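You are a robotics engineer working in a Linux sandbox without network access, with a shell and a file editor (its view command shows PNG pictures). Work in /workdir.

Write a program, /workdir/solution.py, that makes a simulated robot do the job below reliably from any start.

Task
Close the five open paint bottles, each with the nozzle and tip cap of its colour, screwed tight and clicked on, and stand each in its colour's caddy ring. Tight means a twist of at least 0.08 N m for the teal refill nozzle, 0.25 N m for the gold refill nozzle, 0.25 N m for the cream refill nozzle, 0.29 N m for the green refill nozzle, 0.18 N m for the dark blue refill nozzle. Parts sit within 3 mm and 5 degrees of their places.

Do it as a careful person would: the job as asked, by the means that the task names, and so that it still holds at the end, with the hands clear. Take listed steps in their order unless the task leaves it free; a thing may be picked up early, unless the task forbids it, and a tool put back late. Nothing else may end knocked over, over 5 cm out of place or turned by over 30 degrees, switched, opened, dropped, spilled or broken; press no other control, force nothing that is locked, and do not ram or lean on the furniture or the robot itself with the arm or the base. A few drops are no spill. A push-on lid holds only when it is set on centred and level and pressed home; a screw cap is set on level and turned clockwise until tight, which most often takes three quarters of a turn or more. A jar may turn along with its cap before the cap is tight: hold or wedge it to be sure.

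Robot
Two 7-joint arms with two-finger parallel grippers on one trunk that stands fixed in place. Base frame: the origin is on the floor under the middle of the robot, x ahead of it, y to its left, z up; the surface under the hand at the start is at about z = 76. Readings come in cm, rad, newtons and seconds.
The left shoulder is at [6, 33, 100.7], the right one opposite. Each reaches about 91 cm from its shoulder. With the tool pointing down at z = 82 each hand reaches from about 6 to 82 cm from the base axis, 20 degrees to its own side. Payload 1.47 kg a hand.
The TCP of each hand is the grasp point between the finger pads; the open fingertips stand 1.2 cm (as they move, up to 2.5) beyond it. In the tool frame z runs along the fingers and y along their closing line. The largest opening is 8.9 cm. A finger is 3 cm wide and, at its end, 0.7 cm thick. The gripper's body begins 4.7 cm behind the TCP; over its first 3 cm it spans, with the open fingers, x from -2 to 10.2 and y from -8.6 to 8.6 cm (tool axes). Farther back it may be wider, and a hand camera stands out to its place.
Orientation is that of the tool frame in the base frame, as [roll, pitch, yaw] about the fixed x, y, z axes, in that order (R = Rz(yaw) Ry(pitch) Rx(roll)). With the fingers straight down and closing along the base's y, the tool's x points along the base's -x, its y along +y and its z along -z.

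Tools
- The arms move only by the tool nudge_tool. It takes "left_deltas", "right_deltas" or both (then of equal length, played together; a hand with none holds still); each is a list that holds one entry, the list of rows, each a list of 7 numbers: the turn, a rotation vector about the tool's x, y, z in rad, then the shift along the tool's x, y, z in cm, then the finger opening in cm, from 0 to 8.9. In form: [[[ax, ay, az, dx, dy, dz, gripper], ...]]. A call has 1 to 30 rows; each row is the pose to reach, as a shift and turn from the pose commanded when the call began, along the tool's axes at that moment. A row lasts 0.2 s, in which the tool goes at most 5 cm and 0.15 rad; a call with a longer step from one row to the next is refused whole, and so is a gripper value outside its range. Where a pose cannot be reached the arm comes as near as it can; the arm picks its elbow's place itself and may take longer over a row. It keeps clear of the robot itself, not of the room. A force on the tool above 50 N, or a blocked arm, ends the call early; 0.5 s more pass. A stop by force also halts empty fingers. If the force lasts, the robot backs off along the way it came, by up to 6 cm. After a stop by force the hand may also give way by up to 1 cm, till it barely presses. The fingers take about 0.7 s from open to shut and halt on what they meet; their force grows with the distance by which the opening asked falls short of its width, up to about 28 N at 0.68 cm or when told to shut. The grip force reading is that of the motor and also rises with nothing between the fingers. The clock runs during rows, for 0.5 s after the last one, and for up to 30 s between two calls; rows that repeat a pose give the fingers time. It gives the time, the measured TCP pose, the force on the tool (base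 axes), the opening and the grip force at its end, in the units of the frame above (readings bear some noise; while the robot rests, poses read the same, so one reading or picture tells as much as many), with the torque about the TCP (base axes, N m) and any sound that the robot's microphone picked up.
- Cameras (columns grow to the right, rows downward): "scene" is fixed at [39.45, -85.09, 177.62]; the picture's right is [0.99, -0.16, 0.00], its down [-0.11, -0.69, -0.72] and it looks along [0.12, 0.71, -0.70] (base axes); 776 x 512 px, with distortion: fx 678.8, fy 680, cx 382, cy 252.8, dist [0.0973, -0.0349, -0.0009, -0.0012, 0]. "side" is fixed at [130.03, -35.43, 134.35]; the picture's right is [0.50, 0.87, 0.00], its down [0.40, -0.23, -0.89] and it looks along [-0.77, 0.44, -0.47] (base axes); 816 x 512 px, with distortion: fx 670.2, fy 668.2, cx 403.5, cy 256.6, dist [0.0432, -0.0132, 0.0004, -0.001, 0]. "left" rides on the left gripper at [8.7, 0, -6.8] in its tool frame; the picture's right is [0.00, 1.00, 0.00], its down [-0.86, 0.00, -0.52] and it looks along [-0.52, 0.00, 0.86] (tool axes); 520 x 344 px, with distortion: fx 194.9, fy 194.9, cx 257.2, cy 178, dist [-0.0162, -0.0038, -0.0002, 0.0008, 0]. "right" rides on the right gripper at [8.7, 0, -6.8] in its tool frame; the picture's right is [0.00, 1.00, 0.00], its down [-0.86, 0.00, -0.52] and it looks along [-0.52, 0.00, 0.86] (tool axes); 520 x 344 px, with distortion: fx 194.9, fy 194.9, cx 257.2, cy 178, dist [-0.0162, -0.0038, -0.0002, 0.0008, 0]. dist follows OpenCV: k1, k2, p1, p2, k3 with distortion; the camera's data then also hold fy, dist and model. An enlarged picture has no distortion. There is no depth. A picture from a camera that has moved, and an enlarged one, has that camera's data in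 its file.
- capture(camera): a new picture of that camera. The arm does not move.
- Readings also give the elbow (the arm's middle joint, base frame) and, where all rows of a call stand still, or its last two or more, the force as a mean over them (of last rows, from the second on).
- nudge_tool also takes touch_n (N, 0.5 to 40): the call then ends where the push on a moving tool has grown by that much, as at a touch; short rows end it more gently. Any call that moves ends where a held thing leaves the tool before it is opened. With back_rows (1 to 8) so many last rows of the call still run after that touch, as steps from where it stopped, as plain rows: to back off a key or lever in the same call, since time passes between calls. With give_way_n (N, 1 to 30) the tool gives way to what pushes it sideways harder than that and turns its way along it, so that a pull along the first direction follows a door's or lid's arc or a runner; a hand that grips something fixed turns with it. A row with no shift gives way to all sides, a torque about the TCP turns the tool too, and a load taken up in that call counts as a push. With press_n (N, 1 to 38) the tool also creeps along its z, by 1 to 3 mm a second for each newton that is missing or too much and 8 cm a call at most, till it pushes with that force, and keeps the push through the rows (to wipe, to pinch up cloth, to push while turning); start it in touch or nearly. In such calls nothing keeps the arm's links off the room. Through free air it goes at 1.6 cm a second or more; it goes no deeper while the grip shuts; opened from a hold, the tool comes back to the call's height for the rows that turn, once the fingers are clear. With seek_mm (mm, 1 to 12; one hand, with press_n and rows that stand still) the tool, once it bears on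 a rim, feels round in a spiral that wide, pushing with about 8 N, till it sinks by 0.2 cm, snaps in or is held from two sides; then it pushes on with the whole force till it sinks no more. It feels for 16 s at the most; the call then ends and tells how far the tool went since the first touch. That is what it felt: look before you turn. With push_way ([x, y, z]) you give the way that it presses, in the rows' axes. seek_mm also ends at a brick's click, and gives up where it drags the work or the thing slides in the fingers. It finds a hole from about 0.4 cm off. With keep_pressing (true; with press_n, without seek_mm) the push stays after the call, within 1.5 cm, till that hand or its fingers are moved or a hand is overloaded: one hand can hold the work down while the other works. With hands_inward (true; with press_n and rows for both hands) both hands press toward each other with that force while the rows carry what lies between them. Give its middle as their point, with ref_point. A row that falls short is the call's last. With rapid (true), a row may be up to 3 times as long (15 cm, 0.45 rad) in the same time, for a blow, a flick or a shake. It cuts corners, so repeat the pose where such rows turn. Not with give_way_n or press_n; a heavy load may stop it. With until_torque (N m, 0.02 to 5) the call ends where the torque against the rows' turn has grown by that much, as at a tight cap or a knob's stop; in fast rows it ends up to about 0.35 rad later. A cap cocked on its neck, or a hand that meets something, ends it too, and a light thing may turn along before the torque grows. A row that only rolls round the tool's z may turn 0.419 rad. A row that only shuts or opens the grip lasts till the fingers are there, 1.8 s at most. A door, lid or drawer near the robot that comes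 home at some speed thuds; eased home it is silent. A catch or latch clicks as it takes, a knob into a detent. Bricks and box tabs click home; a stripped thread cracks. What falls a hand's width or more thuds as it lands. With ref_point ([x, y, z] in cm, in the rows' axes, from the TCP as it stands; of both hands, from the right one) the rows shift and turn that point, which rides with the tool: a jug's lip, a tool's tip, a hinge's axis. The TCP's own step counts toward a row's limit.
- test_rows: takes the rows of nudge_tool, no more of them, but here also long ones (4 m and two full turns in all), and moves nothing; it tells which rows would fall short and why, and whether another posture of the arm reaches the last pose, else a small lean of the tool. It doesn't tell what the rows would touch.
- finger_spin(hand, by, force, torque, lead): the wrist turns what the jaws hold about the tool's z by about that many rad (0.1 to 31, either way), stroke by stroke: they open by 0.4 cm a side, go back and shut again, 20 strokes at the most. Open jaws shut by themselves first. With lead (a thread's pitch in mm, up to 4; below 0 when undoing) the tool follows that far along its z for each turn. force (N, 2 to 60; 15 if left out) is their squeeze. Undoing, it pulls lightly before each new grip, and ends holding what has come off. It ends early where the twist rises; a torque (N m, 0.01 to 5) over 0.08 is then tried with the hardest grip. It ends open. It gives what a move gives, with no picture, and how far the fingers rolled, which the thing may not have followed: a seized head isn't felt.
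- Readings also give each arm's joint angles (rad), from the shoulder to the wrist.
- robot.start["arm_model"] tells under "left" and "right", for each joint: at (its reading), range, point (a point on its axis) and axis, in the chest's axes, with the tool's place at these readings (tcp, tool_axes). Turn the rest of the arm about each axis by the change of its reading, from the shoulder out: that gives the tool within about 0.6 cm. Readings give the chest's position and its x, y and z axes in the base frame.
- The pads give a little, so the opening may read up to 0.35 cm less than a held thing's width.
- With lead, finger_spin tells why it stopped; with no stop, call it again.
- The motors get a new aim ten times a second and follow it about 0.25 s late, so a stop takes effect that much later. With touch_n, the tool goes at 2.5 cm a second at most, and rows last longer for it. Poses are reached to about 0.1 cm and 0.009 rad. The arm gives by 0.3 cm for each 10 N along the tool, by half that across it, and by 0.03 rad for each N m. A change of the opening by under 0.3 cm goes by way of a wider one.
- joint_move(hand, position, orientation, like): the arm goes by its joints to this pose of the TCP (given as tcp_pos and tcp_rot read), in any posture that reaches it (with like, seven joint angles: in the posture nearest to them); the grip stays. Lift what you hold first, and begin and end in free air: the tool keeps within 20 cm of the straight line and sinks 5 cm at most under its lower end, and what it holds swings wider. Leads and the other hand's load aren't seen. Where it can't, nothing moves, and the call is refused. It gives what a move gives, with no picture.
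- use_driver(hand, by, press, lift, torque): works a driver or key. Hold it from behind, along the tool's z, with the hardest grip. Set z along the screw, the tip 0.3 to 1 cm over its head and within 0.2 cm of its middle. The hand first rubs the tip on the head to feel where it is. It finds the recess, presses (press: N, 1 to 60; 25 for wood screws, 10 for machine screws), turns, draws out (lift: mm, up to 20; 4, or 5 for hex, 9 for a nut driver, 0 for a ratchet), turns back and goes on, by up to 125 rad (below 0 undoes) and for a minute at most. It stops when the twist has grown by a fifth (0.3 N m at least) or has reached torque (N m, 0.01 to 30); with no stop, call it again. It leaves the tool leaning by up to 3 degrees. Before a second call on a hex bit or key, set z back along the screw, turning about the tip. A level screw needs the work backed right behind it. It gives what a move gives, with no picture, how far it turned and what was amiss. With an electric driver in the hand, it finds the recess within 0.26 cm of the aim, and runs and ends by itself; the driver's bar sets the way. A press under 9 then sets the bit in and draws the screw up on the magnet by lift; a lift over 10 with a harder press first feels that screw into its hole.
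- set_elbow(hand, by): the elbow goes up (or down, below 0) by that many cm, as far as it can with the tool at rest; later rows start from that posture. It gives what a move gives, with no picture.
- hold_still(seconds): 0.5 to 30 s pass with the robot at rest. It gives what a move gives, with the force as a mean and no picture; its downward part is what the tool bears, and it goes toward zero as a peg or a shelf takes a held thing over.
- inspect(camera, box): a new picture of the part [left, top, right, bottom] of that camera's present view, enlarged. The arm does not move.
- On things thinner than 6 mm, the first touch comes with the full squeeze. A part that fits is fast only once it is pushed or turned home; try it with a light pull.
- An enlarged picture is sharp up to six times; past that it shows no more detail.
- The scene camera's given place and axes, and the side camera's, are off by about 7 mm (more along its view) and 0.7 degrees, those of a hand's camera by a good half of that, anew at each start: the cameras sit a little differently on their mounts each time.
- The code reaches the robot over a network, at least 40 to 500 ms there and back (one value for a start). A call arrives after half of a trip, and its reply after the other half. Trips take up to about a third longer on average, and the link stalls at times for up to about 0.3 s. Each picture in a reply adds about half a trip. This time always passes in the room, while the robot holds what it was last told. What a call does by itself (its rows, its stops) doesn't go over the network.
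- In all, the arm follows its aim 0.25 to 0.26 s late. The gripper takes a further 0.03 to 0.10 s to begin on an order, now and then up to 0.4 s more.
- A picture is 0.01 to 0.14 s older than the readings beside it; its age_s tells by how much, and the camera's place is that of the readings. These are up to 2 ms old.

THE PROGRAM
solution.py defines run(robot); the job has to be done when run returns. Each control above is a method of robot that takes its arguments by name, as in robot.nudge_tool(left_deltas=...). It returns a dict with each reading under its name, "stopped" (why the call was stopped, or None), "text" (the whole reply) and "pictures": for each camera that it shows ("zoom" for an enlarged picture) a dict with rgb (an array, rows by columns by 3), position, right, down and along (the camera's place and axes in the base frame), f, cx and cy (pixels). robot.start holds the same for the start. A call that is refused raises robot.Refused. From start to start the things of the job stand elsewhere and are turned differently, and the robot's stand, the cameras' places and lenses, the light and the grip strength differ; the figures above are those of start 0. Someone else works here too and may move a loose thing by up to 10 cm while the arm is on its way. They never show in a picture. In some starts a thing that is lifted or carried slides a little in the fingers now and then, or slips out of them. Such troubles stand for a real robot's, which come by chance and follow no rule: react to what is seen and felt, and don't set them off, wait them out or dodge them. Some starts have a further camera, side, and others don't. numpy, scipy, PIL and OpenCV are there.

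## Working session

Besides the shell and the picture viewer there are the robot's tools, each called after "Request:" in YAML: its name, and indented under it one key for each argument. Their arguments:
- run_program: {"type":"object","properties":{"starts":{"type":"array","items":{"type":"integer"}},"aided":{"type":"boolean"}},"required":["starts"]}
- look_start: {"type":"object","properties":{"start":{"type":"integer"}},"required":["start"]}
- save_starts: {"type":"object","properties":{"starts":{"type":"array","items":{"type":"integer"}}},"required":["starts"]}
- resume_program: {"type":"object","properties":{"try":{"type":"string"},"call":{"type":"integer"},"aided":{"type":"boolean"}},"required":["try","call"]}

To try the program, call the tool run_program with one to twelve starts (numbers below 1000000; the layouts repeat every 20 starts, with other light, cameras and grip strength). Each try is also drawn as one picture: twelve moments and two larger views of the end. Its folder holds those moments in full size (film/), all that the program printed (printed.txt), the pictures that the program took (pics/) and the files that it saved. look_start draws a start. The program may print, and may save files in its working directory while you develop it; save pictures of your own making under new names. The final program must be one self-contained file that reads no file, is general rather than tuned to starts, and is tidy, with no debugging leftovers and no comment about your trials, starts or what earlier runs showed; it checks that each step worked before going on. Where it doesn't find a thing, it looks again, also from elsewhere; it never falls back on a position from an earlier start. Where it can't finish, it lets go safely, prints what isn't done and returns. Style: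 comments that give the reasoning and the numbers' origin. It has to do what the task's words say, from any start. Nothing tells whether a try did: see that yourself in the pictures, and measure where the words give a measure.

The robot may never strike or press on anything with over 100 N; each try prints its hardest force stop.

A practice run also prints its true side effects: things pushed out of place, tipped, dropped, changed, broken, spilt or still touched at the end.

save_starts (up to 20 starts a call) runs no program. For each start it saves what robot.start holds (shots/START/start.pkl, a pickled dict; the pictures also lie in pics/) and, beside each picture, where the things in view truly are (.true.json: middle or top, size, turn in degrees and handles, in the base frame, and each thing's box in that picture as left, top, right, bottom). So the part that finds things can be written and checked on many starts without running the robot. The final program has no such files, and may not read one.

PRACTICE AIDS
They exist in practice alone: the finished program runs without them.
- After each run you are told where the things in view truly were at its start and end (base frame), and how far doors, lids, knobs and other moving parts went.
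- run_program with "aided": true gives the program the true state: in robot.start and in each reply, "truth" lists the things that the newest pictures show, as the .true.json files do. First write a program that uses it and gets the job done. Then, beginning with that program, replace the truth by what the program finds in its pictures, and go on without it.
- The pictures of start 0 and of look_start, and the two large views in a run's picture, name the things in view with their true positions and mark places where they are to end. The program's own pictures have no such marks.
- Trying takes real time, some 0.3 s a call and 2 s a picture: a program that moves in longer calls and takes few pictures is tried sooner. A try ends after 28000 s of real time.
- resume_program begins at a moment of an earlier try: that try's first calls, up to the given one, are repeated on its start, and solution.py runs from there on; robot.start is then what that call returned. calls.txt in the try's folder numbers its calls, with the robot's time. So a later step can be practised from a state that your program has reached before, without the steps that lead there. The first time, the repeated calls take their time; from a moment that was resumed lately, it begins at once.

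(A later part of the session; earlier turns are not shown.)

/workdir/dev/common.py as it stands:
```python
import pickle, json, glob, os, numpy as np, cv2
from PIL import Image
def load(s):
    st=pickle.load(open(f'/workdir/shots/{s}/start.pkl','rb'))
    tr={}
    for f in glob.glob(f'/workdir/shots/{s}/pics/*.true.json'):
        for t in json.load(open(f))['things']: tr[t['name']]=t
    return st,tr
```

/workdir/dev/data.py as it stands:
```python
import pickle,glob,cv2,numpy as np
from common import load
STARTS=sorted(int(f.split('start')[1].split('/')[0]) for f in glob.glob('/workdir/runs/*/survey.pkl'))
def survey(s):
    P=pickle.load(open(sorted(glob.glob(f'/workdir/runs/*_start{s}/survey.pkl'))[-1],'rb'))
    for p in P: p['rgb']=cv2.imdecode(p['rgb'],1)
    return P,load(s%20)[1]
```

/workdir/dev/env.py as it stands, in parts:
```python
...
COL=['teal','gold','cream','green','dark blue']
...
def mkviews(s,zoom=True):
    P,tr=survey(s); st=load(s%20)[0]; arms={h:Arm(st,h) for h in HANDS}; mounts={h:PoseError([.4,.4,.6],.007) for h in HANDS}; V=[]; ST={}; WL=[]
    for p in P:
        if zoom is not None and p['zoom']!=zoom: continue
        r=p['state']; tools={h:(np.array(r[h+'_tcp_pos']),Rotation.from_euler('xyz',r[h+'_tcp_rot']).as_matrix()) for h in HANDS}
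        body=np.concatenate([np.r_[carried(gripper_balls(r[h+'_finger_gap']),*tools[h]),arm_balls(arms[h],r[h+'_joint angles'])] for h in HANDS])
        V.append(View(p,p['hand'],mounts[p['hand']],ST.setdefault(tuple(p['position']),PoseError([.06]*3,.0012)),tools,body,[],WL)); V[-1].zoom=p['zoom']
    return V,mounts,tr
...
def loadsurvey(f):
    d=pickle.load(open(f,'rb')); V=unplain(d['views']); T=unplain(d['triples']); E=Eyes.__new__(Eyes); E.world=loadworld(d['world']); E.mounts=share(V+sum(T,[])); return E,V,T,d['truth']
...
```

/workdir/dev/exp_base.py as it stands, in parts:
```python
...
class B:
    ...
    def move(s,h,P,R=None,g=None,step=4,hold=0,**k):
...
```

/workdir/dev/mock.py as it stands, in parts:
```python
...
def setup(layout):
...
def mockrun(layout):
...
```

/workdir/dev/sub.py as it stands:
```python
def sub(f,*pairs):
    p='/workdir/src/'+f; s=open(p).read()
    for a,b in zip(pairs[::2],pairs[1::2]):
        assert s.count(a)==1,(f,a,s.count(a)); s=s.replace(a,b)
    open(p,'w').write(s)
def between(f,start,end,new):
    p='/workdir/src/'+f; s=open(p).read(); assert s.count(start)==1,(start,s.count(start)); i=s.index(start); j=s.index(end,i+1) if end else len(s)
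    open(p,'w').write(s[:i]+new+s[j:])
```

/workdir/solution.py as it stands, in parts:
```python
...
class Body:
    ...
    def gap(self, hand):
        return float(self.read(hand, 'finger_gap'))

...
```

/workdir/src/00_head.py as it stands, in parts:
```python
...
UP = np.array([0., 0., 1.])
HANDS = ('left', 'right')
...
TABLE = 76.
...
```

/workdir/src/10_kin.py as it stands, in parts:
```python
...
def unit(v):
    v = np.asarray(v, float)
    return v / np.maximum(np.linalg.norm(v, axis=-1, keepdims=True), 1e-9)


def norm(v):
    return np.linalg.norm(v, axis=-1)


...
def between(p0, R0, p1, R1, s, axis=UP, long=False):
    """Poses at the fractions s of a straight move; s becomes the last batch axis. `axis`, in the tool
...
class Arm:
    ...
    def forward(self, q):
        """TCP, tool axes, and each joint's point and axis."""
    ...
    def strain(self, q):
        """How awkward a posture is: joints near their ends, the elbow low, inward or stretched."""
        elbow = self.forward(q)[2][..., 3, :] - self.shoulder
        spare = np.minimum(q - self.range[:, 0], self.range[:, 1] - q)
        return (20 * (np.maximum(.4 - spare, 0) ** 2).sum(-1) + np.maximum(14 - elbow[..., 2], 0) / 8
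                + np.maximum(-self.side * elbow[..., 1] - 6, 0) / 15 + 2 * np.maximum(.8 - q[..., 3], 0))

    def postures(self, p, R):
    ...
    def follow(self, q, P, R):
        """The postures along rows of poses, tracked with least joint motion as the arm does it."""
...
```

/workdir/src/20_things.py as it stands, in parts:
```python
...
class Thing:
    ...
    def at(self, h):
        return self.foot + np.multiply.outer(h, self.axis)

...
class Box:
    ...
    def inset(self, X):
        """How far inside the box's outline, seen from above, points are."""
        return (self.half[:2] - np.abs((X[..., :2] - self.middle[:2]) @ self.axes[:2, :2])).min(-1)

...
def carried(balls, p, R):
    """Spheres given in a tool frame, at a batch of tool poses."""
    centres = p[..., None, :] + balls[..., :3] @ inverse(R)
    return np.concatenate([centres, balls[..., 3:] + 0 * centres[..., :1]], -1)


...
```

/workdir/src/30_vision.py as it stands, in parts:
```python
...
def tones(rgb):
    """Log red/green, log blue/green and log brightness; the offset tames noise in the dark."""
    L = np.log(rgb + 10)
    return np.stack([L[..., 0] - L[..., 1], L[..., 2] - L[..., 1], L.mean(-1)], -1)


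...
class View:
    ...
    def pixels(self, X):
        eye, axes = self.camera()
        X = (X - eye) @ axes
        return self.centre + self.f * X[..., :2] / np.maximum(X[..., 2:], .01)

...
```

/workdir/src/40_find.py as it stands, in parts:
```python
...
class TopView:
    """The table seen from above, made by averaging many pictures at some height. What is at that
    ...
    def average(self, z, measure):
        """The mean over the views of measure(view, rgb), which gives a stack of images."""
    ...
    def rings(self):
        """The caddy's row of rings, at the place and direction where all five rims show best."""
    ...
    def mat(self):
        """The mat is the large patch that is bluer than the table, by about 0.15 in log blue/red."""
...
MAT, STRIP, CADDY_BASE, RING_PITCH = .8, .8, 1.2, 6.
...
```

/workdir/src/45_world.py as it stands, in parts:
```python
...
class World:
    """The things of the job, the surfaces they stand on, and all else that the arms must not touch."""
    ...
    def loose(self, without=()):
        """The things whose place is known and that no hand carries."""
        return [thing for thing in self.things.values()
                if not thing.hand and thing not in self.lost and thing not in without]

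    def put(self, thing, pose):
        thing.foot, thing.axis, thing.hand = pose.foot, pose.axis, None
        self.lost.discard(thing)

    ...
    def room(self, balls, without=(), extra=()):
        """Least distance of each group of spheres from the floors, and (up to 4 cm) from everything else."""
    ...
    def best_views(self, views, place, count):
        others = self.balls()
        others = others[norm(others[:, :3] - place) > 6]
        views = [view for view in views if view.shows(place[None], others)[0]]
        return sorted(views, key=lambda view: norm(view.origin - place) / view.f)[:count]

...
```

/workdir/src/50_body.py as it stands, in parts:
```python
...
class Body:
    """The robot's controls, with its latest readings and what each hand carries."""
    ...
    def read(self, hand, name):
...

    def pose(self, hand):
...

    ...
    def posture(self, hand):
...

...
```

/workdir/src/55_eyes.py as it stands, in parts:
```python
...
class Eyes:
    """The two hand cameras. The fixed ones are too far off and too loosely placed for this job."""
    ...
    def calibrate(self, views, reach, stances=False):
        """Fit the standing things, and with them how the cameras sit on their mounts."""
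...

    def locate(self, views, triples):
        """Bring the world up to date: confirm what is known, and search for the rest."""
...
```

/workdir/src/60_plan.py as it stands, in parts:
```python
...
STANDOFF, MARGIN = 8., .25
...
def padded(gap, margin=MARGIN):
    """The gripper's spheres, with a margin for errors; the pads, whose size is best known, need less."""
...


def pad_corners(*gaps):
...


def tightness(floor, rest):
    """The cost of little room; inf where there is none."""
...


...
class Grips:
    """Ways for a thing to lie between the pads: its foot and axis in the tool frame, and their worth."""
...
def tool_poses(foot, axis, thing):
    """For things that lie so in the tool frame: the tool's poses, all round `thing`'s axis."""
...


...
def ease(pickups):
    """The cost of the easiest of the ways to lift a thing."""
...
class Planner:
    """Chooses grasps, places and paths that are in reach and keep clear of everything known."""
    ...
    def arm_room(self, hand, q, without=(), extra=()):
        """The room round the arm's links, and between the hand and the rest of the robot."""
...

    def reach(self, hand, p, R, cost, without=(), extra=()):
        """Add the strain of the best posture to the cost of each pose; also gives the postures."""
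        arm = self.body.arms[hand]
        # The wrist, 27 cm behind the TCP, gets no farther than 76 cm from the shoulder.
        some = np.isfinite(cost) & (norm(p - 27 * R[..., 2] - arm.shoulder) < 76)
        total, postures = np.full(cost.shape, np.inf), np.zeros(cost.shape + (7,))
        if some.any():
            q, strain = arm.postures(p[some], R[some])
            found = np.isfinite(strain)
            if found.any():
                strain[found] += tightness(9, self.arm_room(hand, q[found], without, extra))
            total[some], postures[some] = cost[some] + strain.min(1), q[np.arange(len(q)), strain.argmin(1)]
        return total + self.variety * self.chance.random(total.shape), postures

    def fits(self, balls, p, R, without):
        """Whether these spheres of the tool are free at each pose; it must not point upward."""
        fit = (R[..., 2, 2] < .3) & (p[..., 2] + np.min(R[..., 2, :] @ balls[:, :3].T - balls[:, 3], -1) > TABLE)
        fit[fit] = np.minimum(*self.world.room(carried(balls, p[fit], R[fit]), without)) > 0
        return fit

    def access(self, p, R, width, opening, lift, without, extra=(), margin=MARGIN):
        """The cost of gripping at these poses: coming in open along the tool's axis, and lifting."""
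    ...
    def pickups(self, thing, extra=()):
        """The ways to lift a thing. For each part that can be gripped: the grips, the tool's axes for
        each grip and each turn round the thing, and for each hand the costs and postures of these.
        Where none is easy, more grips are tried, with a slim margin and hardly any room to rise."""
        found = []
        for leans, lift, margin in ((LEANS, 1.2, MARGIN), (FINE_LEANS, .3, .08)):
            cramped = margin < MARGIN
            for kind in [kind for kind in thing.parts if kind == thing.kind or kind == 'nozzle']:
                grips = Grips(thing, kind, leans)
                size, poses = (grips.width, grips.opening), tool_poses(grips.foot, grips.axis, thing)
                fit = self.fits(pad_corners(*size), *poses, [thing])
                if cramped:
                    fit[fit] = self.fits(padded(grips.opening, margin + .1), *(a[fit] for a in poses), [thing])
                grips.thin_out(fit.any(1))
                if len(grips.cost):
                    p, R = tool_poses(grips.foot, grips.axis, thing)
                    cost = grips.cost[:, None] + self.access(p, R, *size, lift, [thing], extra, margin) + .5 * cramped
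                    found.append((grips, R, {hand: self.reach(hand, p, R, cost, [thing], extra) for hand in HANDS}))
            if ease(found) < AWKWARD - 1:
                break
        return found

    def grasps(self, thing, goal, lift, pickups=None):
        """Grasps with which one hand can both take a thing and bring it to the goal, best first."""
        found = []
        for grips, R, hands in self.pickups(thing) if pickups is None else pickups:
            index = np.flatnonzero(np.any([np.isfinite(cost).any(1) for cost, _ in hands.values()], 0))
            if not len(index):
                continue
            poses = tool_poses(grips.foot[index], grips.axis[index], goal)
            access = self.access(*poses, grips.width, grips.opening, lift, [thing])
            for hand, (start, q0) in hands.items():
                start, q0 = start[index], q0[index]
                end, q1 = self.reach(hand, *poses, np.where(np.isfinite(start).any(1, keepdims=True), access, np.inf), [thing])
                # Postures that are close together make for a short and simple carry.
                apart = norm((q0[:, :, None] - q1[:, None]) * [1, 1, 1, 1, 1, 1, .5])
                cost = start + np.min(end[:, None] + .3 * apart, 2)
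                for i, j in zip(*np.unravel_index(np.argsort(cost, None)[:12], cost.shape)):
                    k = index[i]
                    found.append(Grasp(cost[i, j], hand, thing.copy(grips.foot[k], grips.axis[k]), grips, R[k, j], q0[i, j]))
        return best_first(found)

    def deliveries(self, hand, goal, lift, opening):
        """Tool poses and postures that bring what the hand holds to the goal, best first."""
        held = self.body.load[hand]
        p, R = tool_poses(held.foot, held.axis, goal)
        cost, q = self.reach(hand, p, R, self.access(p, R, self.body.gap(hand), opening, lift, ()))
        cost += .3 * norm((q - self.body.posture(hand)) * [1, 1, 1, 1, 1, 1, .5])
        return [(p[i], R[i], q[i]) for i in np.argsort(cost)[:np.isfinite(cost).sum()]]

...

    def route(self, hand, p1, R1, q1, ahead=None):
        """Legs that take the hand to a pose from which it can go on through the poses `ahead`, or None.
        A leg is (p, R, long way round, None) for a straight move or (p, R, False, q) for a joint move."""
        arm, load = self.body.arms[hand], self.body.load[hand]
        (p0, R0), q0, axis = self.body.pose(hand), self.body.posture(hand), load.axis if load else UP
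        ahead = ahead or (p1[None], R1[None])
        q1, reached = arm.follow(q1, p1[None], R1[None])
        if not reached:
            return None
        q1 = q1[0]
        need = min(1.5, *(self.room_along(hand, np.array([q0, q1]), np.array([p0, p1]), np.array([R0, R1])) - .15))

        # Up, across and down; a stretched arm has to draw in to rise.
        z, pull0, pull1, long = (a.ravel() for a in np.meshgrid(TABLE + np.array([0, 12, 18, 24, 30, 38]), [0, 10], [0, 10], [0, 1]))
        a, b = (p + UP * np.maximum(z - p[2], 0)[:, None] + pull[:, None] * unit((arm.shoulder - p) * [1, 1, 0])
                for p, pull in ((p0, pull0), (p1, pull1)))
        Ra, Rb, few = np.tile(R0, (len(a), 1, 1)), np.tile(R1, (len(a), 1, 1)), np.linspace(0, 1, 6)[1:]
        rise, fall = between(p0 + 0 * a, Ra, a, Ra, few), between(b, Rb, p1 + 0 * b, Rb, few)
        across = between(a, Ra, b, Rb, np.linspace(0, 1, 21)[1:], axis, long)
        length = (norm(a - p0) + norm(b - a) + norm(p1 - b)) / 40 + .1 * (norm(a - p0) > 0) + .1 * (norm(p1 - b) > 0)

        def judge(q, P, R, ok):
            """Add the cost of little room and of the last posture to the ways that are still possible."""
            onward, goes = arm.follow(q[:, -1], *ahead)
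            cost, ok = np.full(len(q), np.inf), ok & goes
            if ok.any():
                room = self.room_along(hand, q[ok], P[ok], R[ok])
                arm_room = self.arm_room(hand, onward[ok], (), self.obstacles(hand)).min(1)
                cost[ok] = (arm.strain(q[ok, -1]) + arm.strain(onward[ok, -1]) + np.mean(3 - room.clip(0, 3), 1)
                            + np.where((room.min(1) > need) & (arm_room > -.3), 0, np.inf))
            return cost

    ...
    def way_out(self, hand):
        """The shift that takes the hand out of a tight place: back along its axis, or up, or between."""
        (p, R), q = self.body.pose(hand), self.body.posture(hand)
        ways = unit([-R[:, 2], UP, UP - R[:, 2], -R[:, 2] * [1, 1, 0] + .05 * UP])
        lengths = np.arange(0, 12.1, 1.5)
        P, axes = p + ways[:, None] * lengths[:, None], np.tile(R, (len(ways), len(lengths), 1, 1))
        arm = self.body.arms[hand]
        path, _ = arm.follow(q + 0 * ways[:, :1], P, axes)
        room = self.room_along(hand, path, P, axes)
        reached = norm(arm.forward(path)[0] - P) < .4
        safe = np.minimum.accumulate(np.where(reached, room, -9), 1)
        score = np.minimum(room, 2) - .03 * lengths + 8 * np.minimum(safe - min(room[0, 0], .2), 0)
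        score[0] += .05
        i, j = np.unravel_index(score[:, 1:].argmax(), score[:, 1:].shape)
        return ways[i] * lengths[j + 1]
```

```bash
cd /workdir; sed -n '/layout 3 done/,$p' /tmp/m1.txt | cut -c1-400; sed -n '1,/layout 14 done/p' /tmp/m2.txt | cut -c1-400
```

```text
layout 3 done [True, True, True, True, True] calls 523 sim t 1250 loaded swings 2 cpu 86
  teN:r c2.1 lean0 dip0 h2.7 #0 @[ 54. -41.]  teBv:r c1.5 lean-68 dip68 h8.4 #0 @[58.  7.]  teC:l c1.4 lean0 dip0 h2.7 #0 @[52. -6.]  teB:l c0.7 lean-30 dip30 h8.4 #0 @[58.  7.]
  daN:r c1.7 lean0 dip0 h2.7 #0 @[44. -5.]  daBv:r c1.4 lean-68 dip68 h8.4 #0 @[45. 11.]  daC:r c1.8 lean0 dip0 h2.7 #0 @[ 45. -32.]  daB:r c0.8 lean-30 dip30 h8.4 #0 @[45. 11.]
  goN:r c3.1 lean-45 dip45 h3.1 #0 @[ 65. -29.]  goBv:r c2.4 lean-68 dip68 h8.4 #0 @[66. 23.]  goC:l c2.2 lean-30 dip30 h3.2 #0 @[ 57. -19.]gold: the left arm fell short.
   TB ['work', 'do', 'fit_on', 'take', 'clasp', 'clasp', 'slide', 'rows']
While clearing up, the left arm fell short.
  goB:l c1.9 lean0 dip0 h13.8 #0 @[66. 23.]
gold: there is no way to carry the gold bottle on.
   TB ['work', 'do', 'fit_on', 'carry']
  grB:l c2.2 lean-45 dip46 h3.5 #0 @[50. 34.]  grN:r c1.6 lean0 dip0 h2.7 #0 @[57. -1.]  grBv:r c1.5 lean-68 dip68 h8.4 #0 @[52. 10.]  grC:r c1.4 lean0 dip0 h2.7 #0 @[ 56. -10.]  grB:r c1.2 lean-30 dip30 h8.4 #0 @[52. 10.]
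  crB:l c0.8 lean-15 dip15 h8.2 #0 @[73. 29.]  crN:r c1.8 lean0 dip0 h2.7 #0 @[ 63. -40.]  crBv:r c1.5 lean-68 dip68 h8.4 #0 @[52. 10.]  crC:r c1.7 lean0 dip0 h2.7 #0 @[ 44. -15.]  crB:r c1.3 lean0 dip0 h13.8 #0 @[52. 10.]
  goB:l c2.0 lean0 dip0 h13.8 #0 @[61. 22.]
gold: there is no way to carry the gold bottle on.
   TB ['work', 'do', 'fit_on', 'carry']
  goB:l c2.1 lean0 dip0 h13.8 #0 @[61. 22.]
gold: there is no way to carry the gold bottle on.
   TB ['work', 'do', 'fit_on', 'carry']
  goB:l c2.0 lean15 dip15 h14.2 #0 @[61. 22.]
layout 6 done [True, True, True, True, True] calls 569 sim t 1320 loaded swings 2 cpu 96
  teN:r c3.0 lean-45 dip45 h3.1 #0 @[ 34. -34.]  teBv:r c2.0 lean-68 dip68 h8.4 #0 @[56. 26.]  teC:l c1.6 lean0 dip0 h2.7 #0 @[49. -3.]  teB:l c0.9 lean-30 dip30 h8.4 #0 @[56. 26.]
  daN:r c1.6 lean0 dip0 h2.7 #0 @[ 51. -17.]  daBv:l c1.5 lean-68 dip68 h8.4 #0 @[56. -8.]  daC:r c1.6 lean0 dip0 h2.7 #0 @[ 38. -29.]  crN:r c4.1 lean150 dip40 h-1.5 #0 @[ 75. -12.]  daB:r c0.7 lean-30 dip30 h8.4 #0 @[56. -8.]
  grN:r c2.9 lean-45 dip45 h3.1 #0 @[ 49. -39.]  grBv:r c1.9 lean-68 dip68 h8.4 #0 @[48. 29.]  grC:l c1.6 lean0 dip0 h2.7 #0 @[56.  1.]  grB:l c1.3 lean-30 dip30 h8.4 #0 @[48. 29.]
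  crN:r c4.4 lean-90 dip21 h1.4 #0 @[ 50. -24.]  crBv:r c2.9 lean-68 dip68 h8.4 #0 @[69. 24.]  crC:r c3.2 lean-45 dip45 h3.1 #0 @[ 56. -38.]  crB:l c1.6 lean-30 dip30 h8.4 #0 @[69. 24.]
  goN:r c4.8 lean-45 dip45 h3.1 #0 @[ 65. -33.]  goBv:r c3.6 lean-68 dip68 h8.4 #0 @[65. 31.]  goC:l c1.4 lean0 dip0 h2.7 #0 @[44.  6.]  goB:l c1.5 lean0 dip0 h13.8 #0 @[65. 31.]
gold: there is no way to carry the gold bottle on.
   TB ['work', 'do', 'fit_on', 'carry']
  goB:l c1.6 lean0 dip0 h13.8 #0 @[65. 29.]
gold: there is no way to carry the gold bottle on.
   TB ['work', 'do', 'fit_on', 'carry']
  goB:l c1.9 lean0 dip0 h13.8 #0 @[65. 29.]
gold: there is no way to carry the gold bottle on.
   TB ['work', 'do', 'fit_on', 'carry']
  goB:l c2.0 lean15 dip15 h14.2 #0 @[65. 29.]
layout 12 done [True, True, True, True, True] calls 539 sim t 1280 loaded swings 0 cpu 83
  grN:l c1.9 lean0 dip0 h2.7 #0 @[62. 10.]  grBv:r c1.5 lean-68 dip68 h8.4 #0 @[43. 10.]  grC:r c1.6 lean0 dip0 h2.7 #0 @[ 51. -10.]  grB:l c1.0 lean-30 dip30 h8.4 #0 @[43. 10.]
  daN:l c1.8 lean0 dip0 h2.7 #0 @[46. -6.]  daBv:r c1.6 lean-68 dip68 h8.4 #0 @[49. 20.]  daC:r c1.9 lean-30 dip30 h3.2 #0 @[ 54. -13.]  daB:l c1.1 lean-30 dip30 h8.4 #0 @[49. 20.]
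  goB:l c0.6 lean-15 dip15 h8.2 #0 @[70. 30.]  goN:r c2.6 lean90 dip21 h0.8 #0 @[ 67. -42.]gold: there is no way to carry the gold nozzle on.
   TB ['work', 'do', 'fit_on', 'carry']
  teB:l c2.3 lean60 dip30 h3.3 #0 @[50. 42.]  teN:r c2.2 lean-30 dip30 h3.2 #0 @[ 63. -22.]  teBv:r c1.8 lean-68 dip68 h8.4 #0 @[58. 18.]  teC:r c1.8 lean-30 dip30 h3.2 #0 @[ 56. -16.]  teB:r c1.0 lean-45 dip45 h8.3 #0 @[58. 18.]
  crB:l c1.5 lean120 dip30 h2.2 #0 @[67. 38.]  crB:l c1.4 lean-45 dip45 h4.2 #0 @[58. 18.]  crN:r c2.1 lean-30 dip30 h3.2 #0 @[ 69. -32.]  crBv:r c1.8 lean-68 dip68 h8.4 #0 @[58. 18.]  crC:r c2.1 lean-30 dip30 h3.2 #0 @[ 43. -32.]  crB:r c1.7 lean-30 dip30 h8.4 #0 @[58. 18.]
  goN:r c2.9 lean-90 dip21 h1.4 #0 @[ 56. -30.]  goBv:l c1.9 lean-68 dip68 h8.4 #0 @[55.  4.]  goC:l c1.5 lean0 dip0 h2.7 #0 @[50. 12.]  goB:r c2.0 lean-15 dip15 h14.2 #0 @[55.  4.]
layout 14 done [True, True, True, True, True] calls 548 sim t 1287 loaded swings 1 cpu 79
```

```bash
cd /workdir; export OMP_NUM_THREADS=1 OPENBLAS_NUM_THREADS=1; cat > /tmp/t5.py <<'E'
__name__='x'; exec(open('/workdir/dev/mock.py').read())
_route=Planner.route; LAST=[]
def route(self,hand,p1,R1,q1,ahead=None):
    r=_route(self,hand,p1,R1,q1,ahead); LAST[:]=[hand,p1,R1,q1,ahead,r,self.body.posture(hand)]; return r
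Planner.route=route
_rows=Body.rows
def rows(self,hand,rows,**o):
    q0=self.posture(hand); c=self.commanded[hand]
    try: return _rows(self,hand,rows,**o)
    except NoWay:
        print('\nSHORT',hand,'from',q0,'to',self.posture(hand),'rows',len(rows),np.array(rows)[-1],c[0],self.pose(hand)[0],'\nplanned q',LAST[3],'legs',[(l[0],l[2],l[3]) for l in LAST[5]], '\nrange',self.arms[hand].range.T); raise SystemExit
Body.rows=rows
mockrun(6)
E
timeout 300 python /tmp/t5.py | tail -7
```

```text
  teN:r c2.1 lean0 dip0 h2.7 #0 @[ 54. -41.]  teBv:r c1.5 lean-68 dip68 h8.4 #0 @[58.  7.]  teC:l c1.4 lean0 dip0 h2.7 #0 @[52. -6.]  teB:l c0.7 lean-30 dip30 h8.4 #0 @[58.  7.]
  daN:r c1.7 lean0 dip0 h2.7 #0 @[44. -5.]  daBv:r c1.4 lean-68 dip68 h8.4 #0 @[45. 11.]  daC:r c1.8 lean0 dip0 h2.7 #0 @[ 45. -32.]  daB:r c0.8 lean-30 dip30 h8.4 #0 @[45. 11.]
  goN:r c3.1 lean-45 dip45 h3.1 #0 @[ 65. -29.]  goBv:r c2.4 lean-68 dip68 h8.4 #0 @[66. 23.]  goC:l c2.2 lean-30 dip30 h3.2 #0 @[ 57. -19.]
SHORT left from [-0.03  1.07  0.73  0.39 -0.51  1.99 -2.6 ] to [-0.03  1.07  0.73  0.39 -0.51  1.99 -2.6 ] rows 2 [-0.    0.   -0.   -0.02 -0.01  0.99] [67.26 23.45 98.69] [67.2  23.46 98.67] 
planned q [-0.29  0.86  0.75  1.11 -0.4   1.58 -2.51] legs [(array([ 57.4 ,  24.99, 100.  ]), False, array([-0.59,  0.54,  0.96,  1.43, -0.29,  1.61, -2.51])), (array([67.28, 23.45, 98.7 ]), False, None)] 
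range [[-3.05 -2.02 -3.05 -0.05 -3.05 -1.66 -3.05]
 [ 3.05  2.06  3.05  3.16  3.05  3.11  3.05]]
```

```bash
cd /workdir; export OMP_NUM_THREADS=1 OPENBLAS_NUM_THREADS=1; python - <<'E'
exec(open('dev/sub.py').read())
sub('10_kin.py','''                + np.maximum(-self.side * elbow[..., 1] - 6, 0) / 15 + 2 * np.maximum(.8 - q[..., 3], 0))
''','''                + np.maximum(-self.side * elbow[..., 1] - 6, 0) / 15 + self.stretch(q))

    @staticmethod
    def stretch(q):
        """The cost of a straight elbow: under 0.5 rad the arm can hardly reach any farther."""
        return np.interp(q[..., 3], [0, .6, .8], [10, .4, 0])
''')
between('60_plan.py','    def reach(','    def fits(','''    def reach(self, hand, p, R, cost, without=(), extra=(), hover=None):
        """Add the strain of the best posture to the cost of each pose; also gives the postures.
        `hover` is the shift to where the hand comes from, which has to be in reach as well."""
        arm = self.body.arms[hand]
        # The wrist, 27 cm behind the TCP, gets no farther than 76 cm from the shoulder.
        some = np.isfinite(cost) & (norm(p - 27 * R[..., 2] - arm.shoulder) < 76)
        total, postures = np.full(cost.shape, np.inf), np.zeros(cost.shape + (7,))
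        if some.any():
            q, strain = arm.postures(p[some], R[some])
            found = np.isfinite(strain)
            if found.any():
                strain[found] += tightness(9, self.arm_room(hand, q[found], without, extra))
            total[some], postures[some] = cost[some] + strain.min(1), q[np.arange(len(q)), strain.argmin(1)]
            if hover is not None:
                q, reached = arm.follow(postures[some], (p + hover)[some][:, None], R[some][:, None])
                total[some] += np.where(reached, arm.stretch(q[:, 0]), np.inf)
        return total + self.variety * self.chance.random(total.shape), postures

''')
sub('60_plan.py','''                    found.append((grips, R, {hand: self.reach(hand, p, R, cost, [thing], extra) for hand in HANDS}))
''','''                    found.append((grips, R, {hand: self.reach(hand, p, R, cost, [thing], extra, -STANDOFF * R[..., 2])
                                             for hand in HANDS}))
''','''                end, q1 = self.reach(hand, *poses, np.where(np.isfinite(start).any(1, keepdims=True), access, np.inf), [thing])
''','''                end = np.where(np.isfinite(start).any(1, keepdims=True), access, np.inf)
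                end, q1 = self.reach(hand, *poses, end, [thing], hover=lift * UP)
''','''        cost, q = self.reach(hand, p, R, self.access(p, R, self.body.gap(hand), opening, lift, ()))
''','''        cost, q = self.reach(hand, p, R, self.access(p, R, self.body.gap(hand), opening, lift, ()), hover=lift * UP)
''','''        reached = norm(arm.forward(path)[0] - P) < .4
''','''        reached = (norm(arm.forward(path)[0] - P) < .15) & (path[..., 3] > min(.5, q[3] - .01))
''','''    def route(self, hand, p1, R1, q1, ahead=None):
        """Legs that take the hand to a pose from which it can go on through the poses `ahead`, or None.
        A leg is (p, R, long way round, None) for a straight move or (p, R, False, q) for a joint move."""
''','''    def route(self, hand, p1, R1, q1, ahead=None):
        """Legs that take the hand to a pose from which it can go on through the poses `ahead`, or None.
        A leg is (p, R, long way round, None) for a straight move or (p, R, False, q) for a joint move.
        The hand goes up, across and down. A stretched arm has to draw in to rise, and the way
        in between two bottles of the caddy is from the front."""
        (p0, _), shoulder = self.body.pose(hand), self.body.arms[hand].shoulder
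        pulls = [np.array([0 * UP, 10 * unit((shoulder - p) * [1, 1, 0]), [-8, 0, 0]]) for p in (p0, p1)]
        return (self.best_route(hand, p1, R1, q1, ahead, [0, 12, 18, 24, 30, 38], pulls[0][:2], pulls[1][:2])
                or self.best_route(hand, p1, R1, q1, ahead, [0, 15, 21, 27, 34], *pulls))

    def best_route(self, hand, p1, R1, q1, ahead, heights, pulls0, pulls1):
        """The best route among those at these heights, with these sideways shifts at its two ends."""
''','''        # Up, across and down; a stretched arm has to draw in to rise.
        z, pull0, pull1, long = (a.ravel() for a in np.meshgrid(TABLE + np.array([0, 12, 18, 24, 30, 38]), [0, 10], [0, 10], [0, 1]))
        a, b = (p + UP * np.maximum(z - p[2], 0)[:, None] + pull[:, None] * unit((arm.shoulder - p) * [1, 1, 0])
                for p, pull in ((p0, pull0), (p1, pull1)))
''','''        z, i, j, long = (a.ravel() for a in np.meshgrid(heights, range(len(pulls0)), range(len(pulls1)), [0, 1]))
        a, b = (p + UP * np.maximum(TABLE + z - p[2], 0)[:, None] + pull for p, pull in ((p0, pulls0[i]), (p1, pulls1[j])))
''','''                cost[ok] = (arm.strain(q[ok, -1]) + arm.strain(onward[ok, -1]) + np.mean(3 - room.clip(0, 3), 1)
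                            + np.where((room.min(1) > need) & (arm_room > -.3), 0, np.inf))
''','''                cost[ok] = (arm.strain(q[ok, -1]) + arm.strain(onward[ok, -1]) + arm.stretch(q[ok]).max(1)
                            + np.mean(3 - room.clip(0, 3), 1) + np.where((room.min(1) > need) & (arm_room > -.3), 0, np.inf))
''')
E
(TB=1 timeout 560 python dev/mock.py 6 10 1 > /tmp/m1.txt 2>&1 &) ; TB=1 timeout 560 python dev/mock.py 12 14 3 > /tmp/m2.txt 2>&1; sleep 8; grep -E 'layout|TB|: the|: there|While|Error' /tmp/m1.txt /tmp/m2.txt | sed 's/.*\]\([a-z ]*:\)/\1/' | cut -c1-220; grep -h 'NOWATCH' /tmp/m1.txt /tmp/m2.txt | wc -l
```

```text
/tmp/m1.txt:layout 6 done [True, True, True, True, True] calls 513 sim t 1205 loaded swings 2 cpu 97
dark blue: the dark blue cap cannot be moved.
/tmp/m1.txt:   TB ['work', 'do', 'fit_on', 'shift']
/tmp/m1.txt:dark blue: the dark blue cap cannot be moved.
/tmp/m1.txt:   TB ['work', 'do', 'fit_on', 'shift']
/tmp/m1.txt:dark blue: the dark blue cap cannot be moved.
/tmp/m1.txt:   TB ['work', 'do', 'fit_on', 'shift']
/tmp/m1.txt:dark blue: the dark blue cap cannot be moved.
/tmp/m1.txt:   TB ['work', 'do', 'fit_on', 'shift']
/tmp/m1.txt:dark blue: the dark blue cap cannot be moved.
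/tmp/m1.txt:   TB ['work', 'do', 'fit_on', 'shift']
/tmp/m1.txt:layout 10 done [True, True, True, True, False] calls 428 sim t 1014 loaded swings 0 cpu 107
/tmp/m2.txt:layout 12 done [True, True, True, True, True] calls 492 sim t 1188 loaded swings 0 cpu 92
gold: there is no way to carry the gold nozzle on.
/tmp/m2.txt:   TB ['work', 'do', 'fit_on', 'carry']
/tmp/m2.txt:layout 14 done [True, True, True, True, True] calls 548 sim t 1287 loaded swings 1 cpu 80
/tmp/m2.txt:layout 3 done [True, True, True, True, True] calls 523 sim t 1250 loaded swings 2 cpu 85
0
```

```bash
cd /workdir; export OMP_NUM_THREADS=1 OPENBLAS_NUM_THREADS=1; tail -12 /tmp/m1.txt | cut -c1-300; cat > /tmp/t4.py <<'E'
__name__='x'; exec(open('/workdir/dev/mock.py').read())
m,job=setup(10); W=job.world; t=W.things['cap','dark blue']; P=job.planner
print(t.foot,t.axis,t.middle,'mat',W.mat.middle,W.mat.half,W.mat.axes[:,0],'inset',W.mat.inset(t.at([0,1.1,2.2])), m.tr['dark blue tip cap'])
print([ (str(x),x.foot) for x in W.loose() if norm(x.foot-t.foot)<14])
g=Grips(t,'cap',FINE_LEANS); print(len(g.cost))
p,R=tool_poses(g.foot,g.axis,t); fit_=P.fits(pad_corners(g.width,g.opening),p,R,[t]); print(fit_.sum())
i,j=np.nonzero(fit_); pp,RR=p[fit_],R[fit_]
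fl,rest=W.room(carried(padded(g.opening,.18),pp,RR),[t]); print(((fl>0)&(rest>0)).sum())
for k in np.argsort(-np.minimum(fl,rest))[:8]:
    print('lean %.0f low %.1f cost %.2f dip %.0f turn %d'%(np.degrees(g.lean[i[k]]),g.low[i[k]],g.cost[i[k]],np.degrees(np.arccos(-RR[k,2,2])),j[k]),pp[k],'%.2f %.2f'%(fl[k],rest[k]))
print(ease(P.pickups(t)))
E
timeout 300 python /tmp/t4.py; ls shots/10/pics
```

```text
dark blue: the dark blue cap cannot be moved.
   TB ['work', 'do', 'fit_on', 'shift']
  teN:l c1.9 lean0 dip0 h2.7 #0 @[53. -8.]  teBv:r c3.1 lean-68 dip68 h8.4 #0 @[58. 32.]  teC:l c3.2 lean-30 dip30 h3.2 #0 @[ 42. -32.]  teB:l c0.9 lean-30 dip30 h8.4 #0 @[58. 32.]
  goN:r c4.1 lean-45 dip45 h3.1 #0 @[ 68. -43.]  goBv:r c3.1 lean-68 dip68 h8.4 #0 @[72. 23.]  goC:r c3.6 lean-45 dip45 h3.1 #0 @[ 59. -40.]  goB:l c1.7 lean15 dip15 h14.2 #0 @[72. 23.]
  crB:l c0.7 lean-15 dip15 h8.2 #0 @[71. 31.]  crN:r c1.7 lean0 dip0 h2.7 #0 @[ 71. -37.]  crBv:r c1.5 lean-68 dip68 h8.4 #0 @[52. 10.]  crC:r c1.8 lean0 dip0 h2.7 #0 @[ 44. -30.]  crB:r c1.3 lean0 dip0 h13.8 #0 @[52. 10.]
dark blue: the dark blue cap cannot be moved.
   TB ['work', 'do', 'fit_on', 'shift']
dark blue: the dark blue cap cannot be moved.
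   TB ['work', 'do', 'fit_on', 'shift']
dark blue: the dark blue cap cannot be moved.
   TB ['work', 'do', 'fit_on', 'shift']
layout 10 done [True, True, True, True, False] calls 428 sim t 1014 loaded swings 0 cpu 107
[ 59.71 -45.72  76.55] [-0.37  0.93  0.04] [ 59.3 -44.7  76.6] mat [59.07 -5.75 75.9 ] [38.28 17.1   0.9 ] [0.04 1.   0.  ] inset [-1.63 -0.63  0.37] {'name': 'dark blue tip cap', 'centre': [59.3, -44.7, 76.6], 'size': [1.3, 1.3, 2.2], 'yaw': 179.0, 'tilt': 88, 'foot_top_z': [75.8, 77.5], 'box': [19, 153, 32, 160]}
[('gold nozzle', array([ 68.1, -43.2,  76.8])), ('gold cap', array([ 59.2, -39.5,  76.8])), ('dark blue cap', array([ 59.71, -45.72,  76.55]))]
45812
68
0
lean 78 low -2.3 cost 1.19 dip 10 turn 12 [ 59.84 -46.06  78.85] -0.04 3.25
lean -84 low -2.3 cost 1.20 dip 4 turn 0 [ 59.93 -46.27  78.79] -0.08 3.18
lean -72 low -2.2 cost 1.18 dip 16 turn 0 [ 59.72 -45.75  78.94] -0.08 3.44
lean 84 low -2.3 cost 1.15 dip 4 turn 12 [ 59.93 -46.26  78.72] -0.08 3.11
lean -90 low -2.3 cost 1.19 dip 2 turn 0 [ 60.02 -46.49  78.66] -0.09 3.04
lean 66 low -2.1 cost 1.29 dip 22 turn 12 [ 59.61 -45.47  79.  ] -0.13 3.37
lean -102 low -1.1 cost 1.15 dip 14 turn 0 [ 59.46 -45.1   78.97] -0.26 2.48
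lean 108 low -0.6 cost 1.14 dip 20 turn 12 [ 59.24 -44.54  79.04] -0.33 1.69
99
000_left.json
000_left.png
000_left.true.json
000_right.json
000_right.png
000_right.true.json
000_scene.json
000_scene.png
000_scene.true.json
000_side.json
000_side.png
000_side.true.json
```

```bash
cd /workdir; export OMP_NUM_THREADS=1 OPENBLAS_NUM_THREADS=1; ls runs/013_start9 runs/010_start10 runs/011_start9 | head -40; cat > /tmp/t4.py <<'E'
exec(open('/workdir/dev/env.py').read())
f=glob.glob('/workdir/runs/010_start10/survey*.pkl')[0]
E,V,T,tr=loadsurvey(f); E.locate(V,T); W=E.world; t=W.things['cap','dark blue']; print(t.foot,t.axis,t in W.lost,W.mat.middle,W.mat.half)
ims=[]
for v in W.best_views(V,t.middle,6):
    z=6; im=cv2.resize(v.rgb,None,fx=z,fy=z,interpolation=cv2.INTER_CUBIC); b=W.mat
    for s in (-1,1):
        X=b.middle+np.c_[np.full(80,s*b.half[0]),np.linspace(-1,1,80)*b.half[1],np.full(80,b.half[2])]@b.axes.T
        for x in (v.pixels(X)+.5)*z:
            if np.abs(x).max()<9000: cv2.circle(im,tuple(np.int32(x).tolist()),2,(255,0,0),-1)
    ims.append(cv2.getRectSubPix(im,(500,400),tuple(map(float,(v.pixels(t.middle)+.5)*z))))
cv2.imwrite('/tmp/a.png',np.vstack([np.hstack(ims[:3]),np.hstack(ims[3:6])])[...,::-1])
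E
timeout 400 python /tmp/t4.py
```

```text
runs/010_start10:
calls.txt
film
film.png
log.txt
pics
printed.txt
solution.py
survey165.pkl
survey82.pkl
world165.pkl
world82.pkl

runs/011_start9:
calls.txt
film
film.png
log.txt
m
pics
printed.txt
solution.py
survey218.pkl
survey83.pkl
world218.pkl
world83.pkl

runs/013_start9:
calls.txt
film
film.png
log.txt
m
pics
printed.txt
solution.py
survey267.pkl
survey83.pkl
world267.pkl
world83.pkl
[ 59.14 -43.49  77.33] [-0.01 -1.   -0.01] False [59.32 -8.35 75.9 ] [40.9  17.58  0.9 ]
```

View /tmp/a.png

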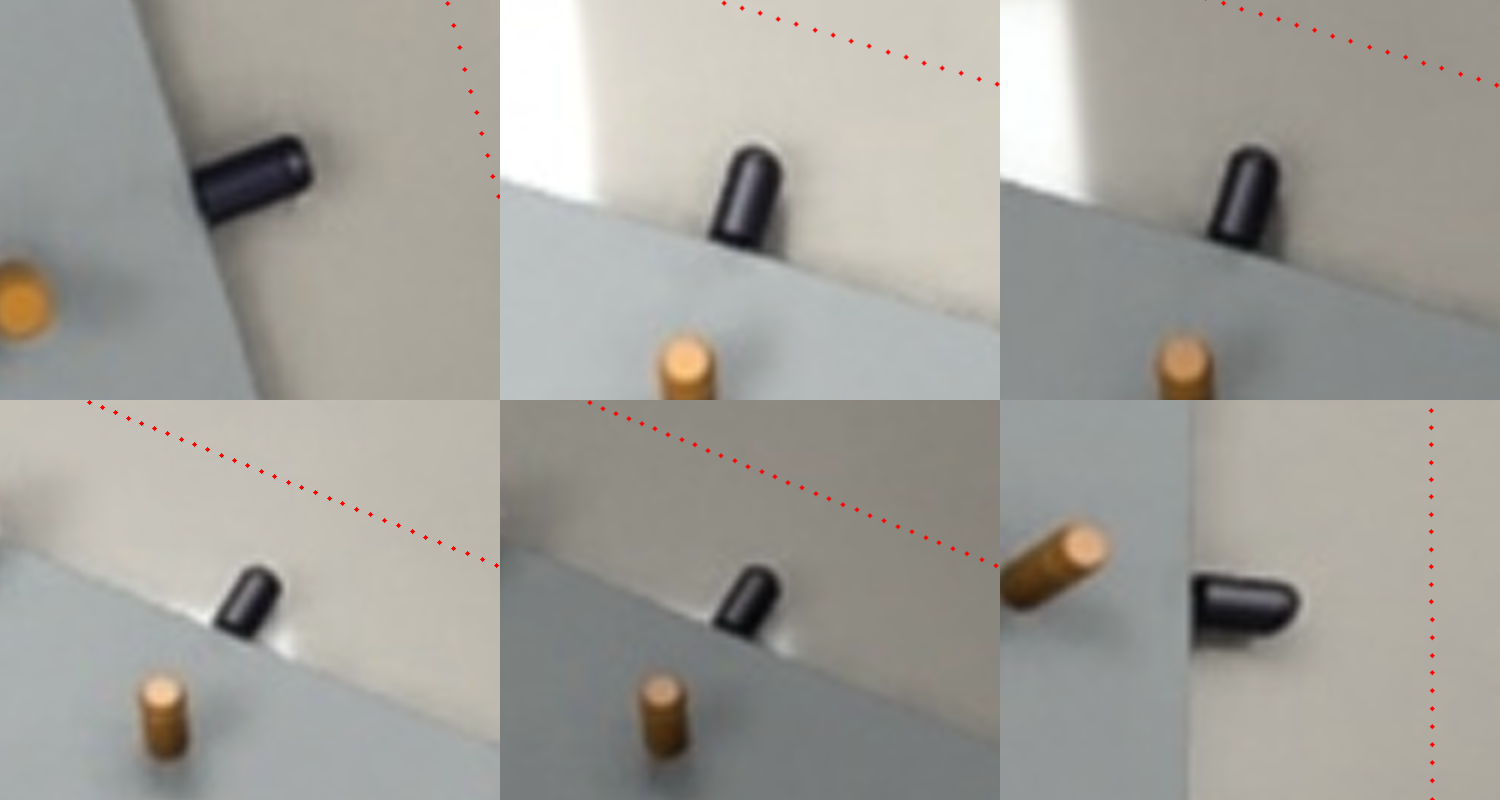

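```bash
cd /workdir; export OMP_NUM_THREADS=1 OPENBLAS_NUM_THREADS=1; cat dev/data.py; ls runs/*/survey*.pkl; cat > /tmp/t4.py <<'E'
exec(open('/workdir/dev/env.py').read())
out={}
def maps(V):
    top=TopView(V)
    def measure(view, rgb):
        tone = tones(rgb)
        grey = (np.abs(tone - view.grey) < [.15, .2, .7]).all(-1)
        return [grey, grey * (tone[..., 1] - tone[..., 0]), grey*(tone-view.grey)[...,2]]
    return top.average(TABLE + MAT, measure)
for f in ['010_start10/survey82','010_start0/survey82','013_start0/survey83','013_start11/survey83','013_start9/survey83']:
    try: E,V,T,tr=loadsurvey(f'/workdir/runs/{f}.pkl')
    except Exception as e: print(f,e); continue
    W=E.world
    for ring, pose in zip([W.things['ring',c] for c in COL], TopView(V).rings()): W.put(ring,pose)
    E.calibrate(V,1.2); out[f]=maps(V)
for s in STARTS:
    V,M,tr=mkviews(s); E=Eyes.__new__(Eyes); E.world=W=World(); E.mounts=M
    for ring, pose in zip([W.things['ring',c] for c in COL], TopView(V).rings()): W.put(ring,pose)
    E.calibrate(V,1.2); out[s]=maps(V)
pickle.dump(out,open('/tmp/matmaps.pkl','wb'))
ims=[]
for k,(share,blue,light) in out.items():
    b=cv2.GaussianBlur(blue,(0,0),1)/(cv2.GaussianBlur(share,(0,0),1)+.01); m=np.median(b[share>.5]); im=np.uint8(np.clip(128+(b-m)*600,0,255))*(share>.3); im=np.ascontiguousarray(im[::-1,::-1]); cv2.putText(im,str(k),(5,20),0,.6,255,1); ims.append(im)
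while len(ims)%4: ims.append(0*ims[0])
cv2.imwrite('/tmp/a.png',np.vstack([np.hstack(ims[i:i+4]) for i in range(0,len(ims),4)]))
E
timeout 500 python /tmp/t4.py
```

```text
import pickle,glob,cv2,numpy as np
from common import load
STARTS=sorted(int(f.split('start')[1].split('/')[0]) for f in glob.glob('/workdir/runs/*/survey.pkl'))
def survey(s):
    P=pickle.load(open(sorted(glob.glob(f'/workdir/runs/*_start{s}/survey.pkl'))[-1],'rb'))
    for p in P: p['rgb']=cv2.imdecode(p['rgb'],1)
    return P,load(s%20)[1]
runs/008_start100/survey_old.pkl
runs/008_start101/survey_old.pkl
runs/008_start102/survey_old.pkl
runs/008_start103/survey_old.pkl
runs/008_start104/survey_old.pkl
runs/008_start108/survey_old.pkl
runs/008_start110/survey_old.pkl
runs/008_start112/survey_old.pkl
runs/008_start114/survey_old.pkl
runs/008_start115/survey_old.pkl
runs/008_start116/survey_old.pkl
runs/008_start117/survey_old.pkl
runs/009_start121/survey.pkl
runs/009_start123/survey.pkl
runs/009_start126/survey.pkl
runs/009_start130/survey.pkl
runs/009_start132/survey.pkl
runs/009_start134/survey.pkl
runs/009_start136/survey.pkl
runs/009_start137/survey.pkl
runs/010_start0/survey165.pkl
runs/010_start0/survey82.pkl
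runs/010_start10/survey165.pkl
runs/010_start10/survey82.pkl
runs/010_start11/survey166.pkl
runs/010_start11/survey83.pkl
runs/011_start0/survey241.pkl
runs/011_start0/survey82.pkl
runs/011_start11/survey83.pkl
runs/011_start9/survey218.pkl
runs/011_start9/survey83.pkl
runs/013_start0/survey82.pkl
runs/013_start11/survey404.pkl
runs/013_start11/survey83.pkl
runs/013_start9/survey267.pkl
runs/013_start9/survey83.pkl
013_start0/survey83 [Errno 2] No such file or directory: '/workdir/runs/013_start0/survey83.pkl'
```

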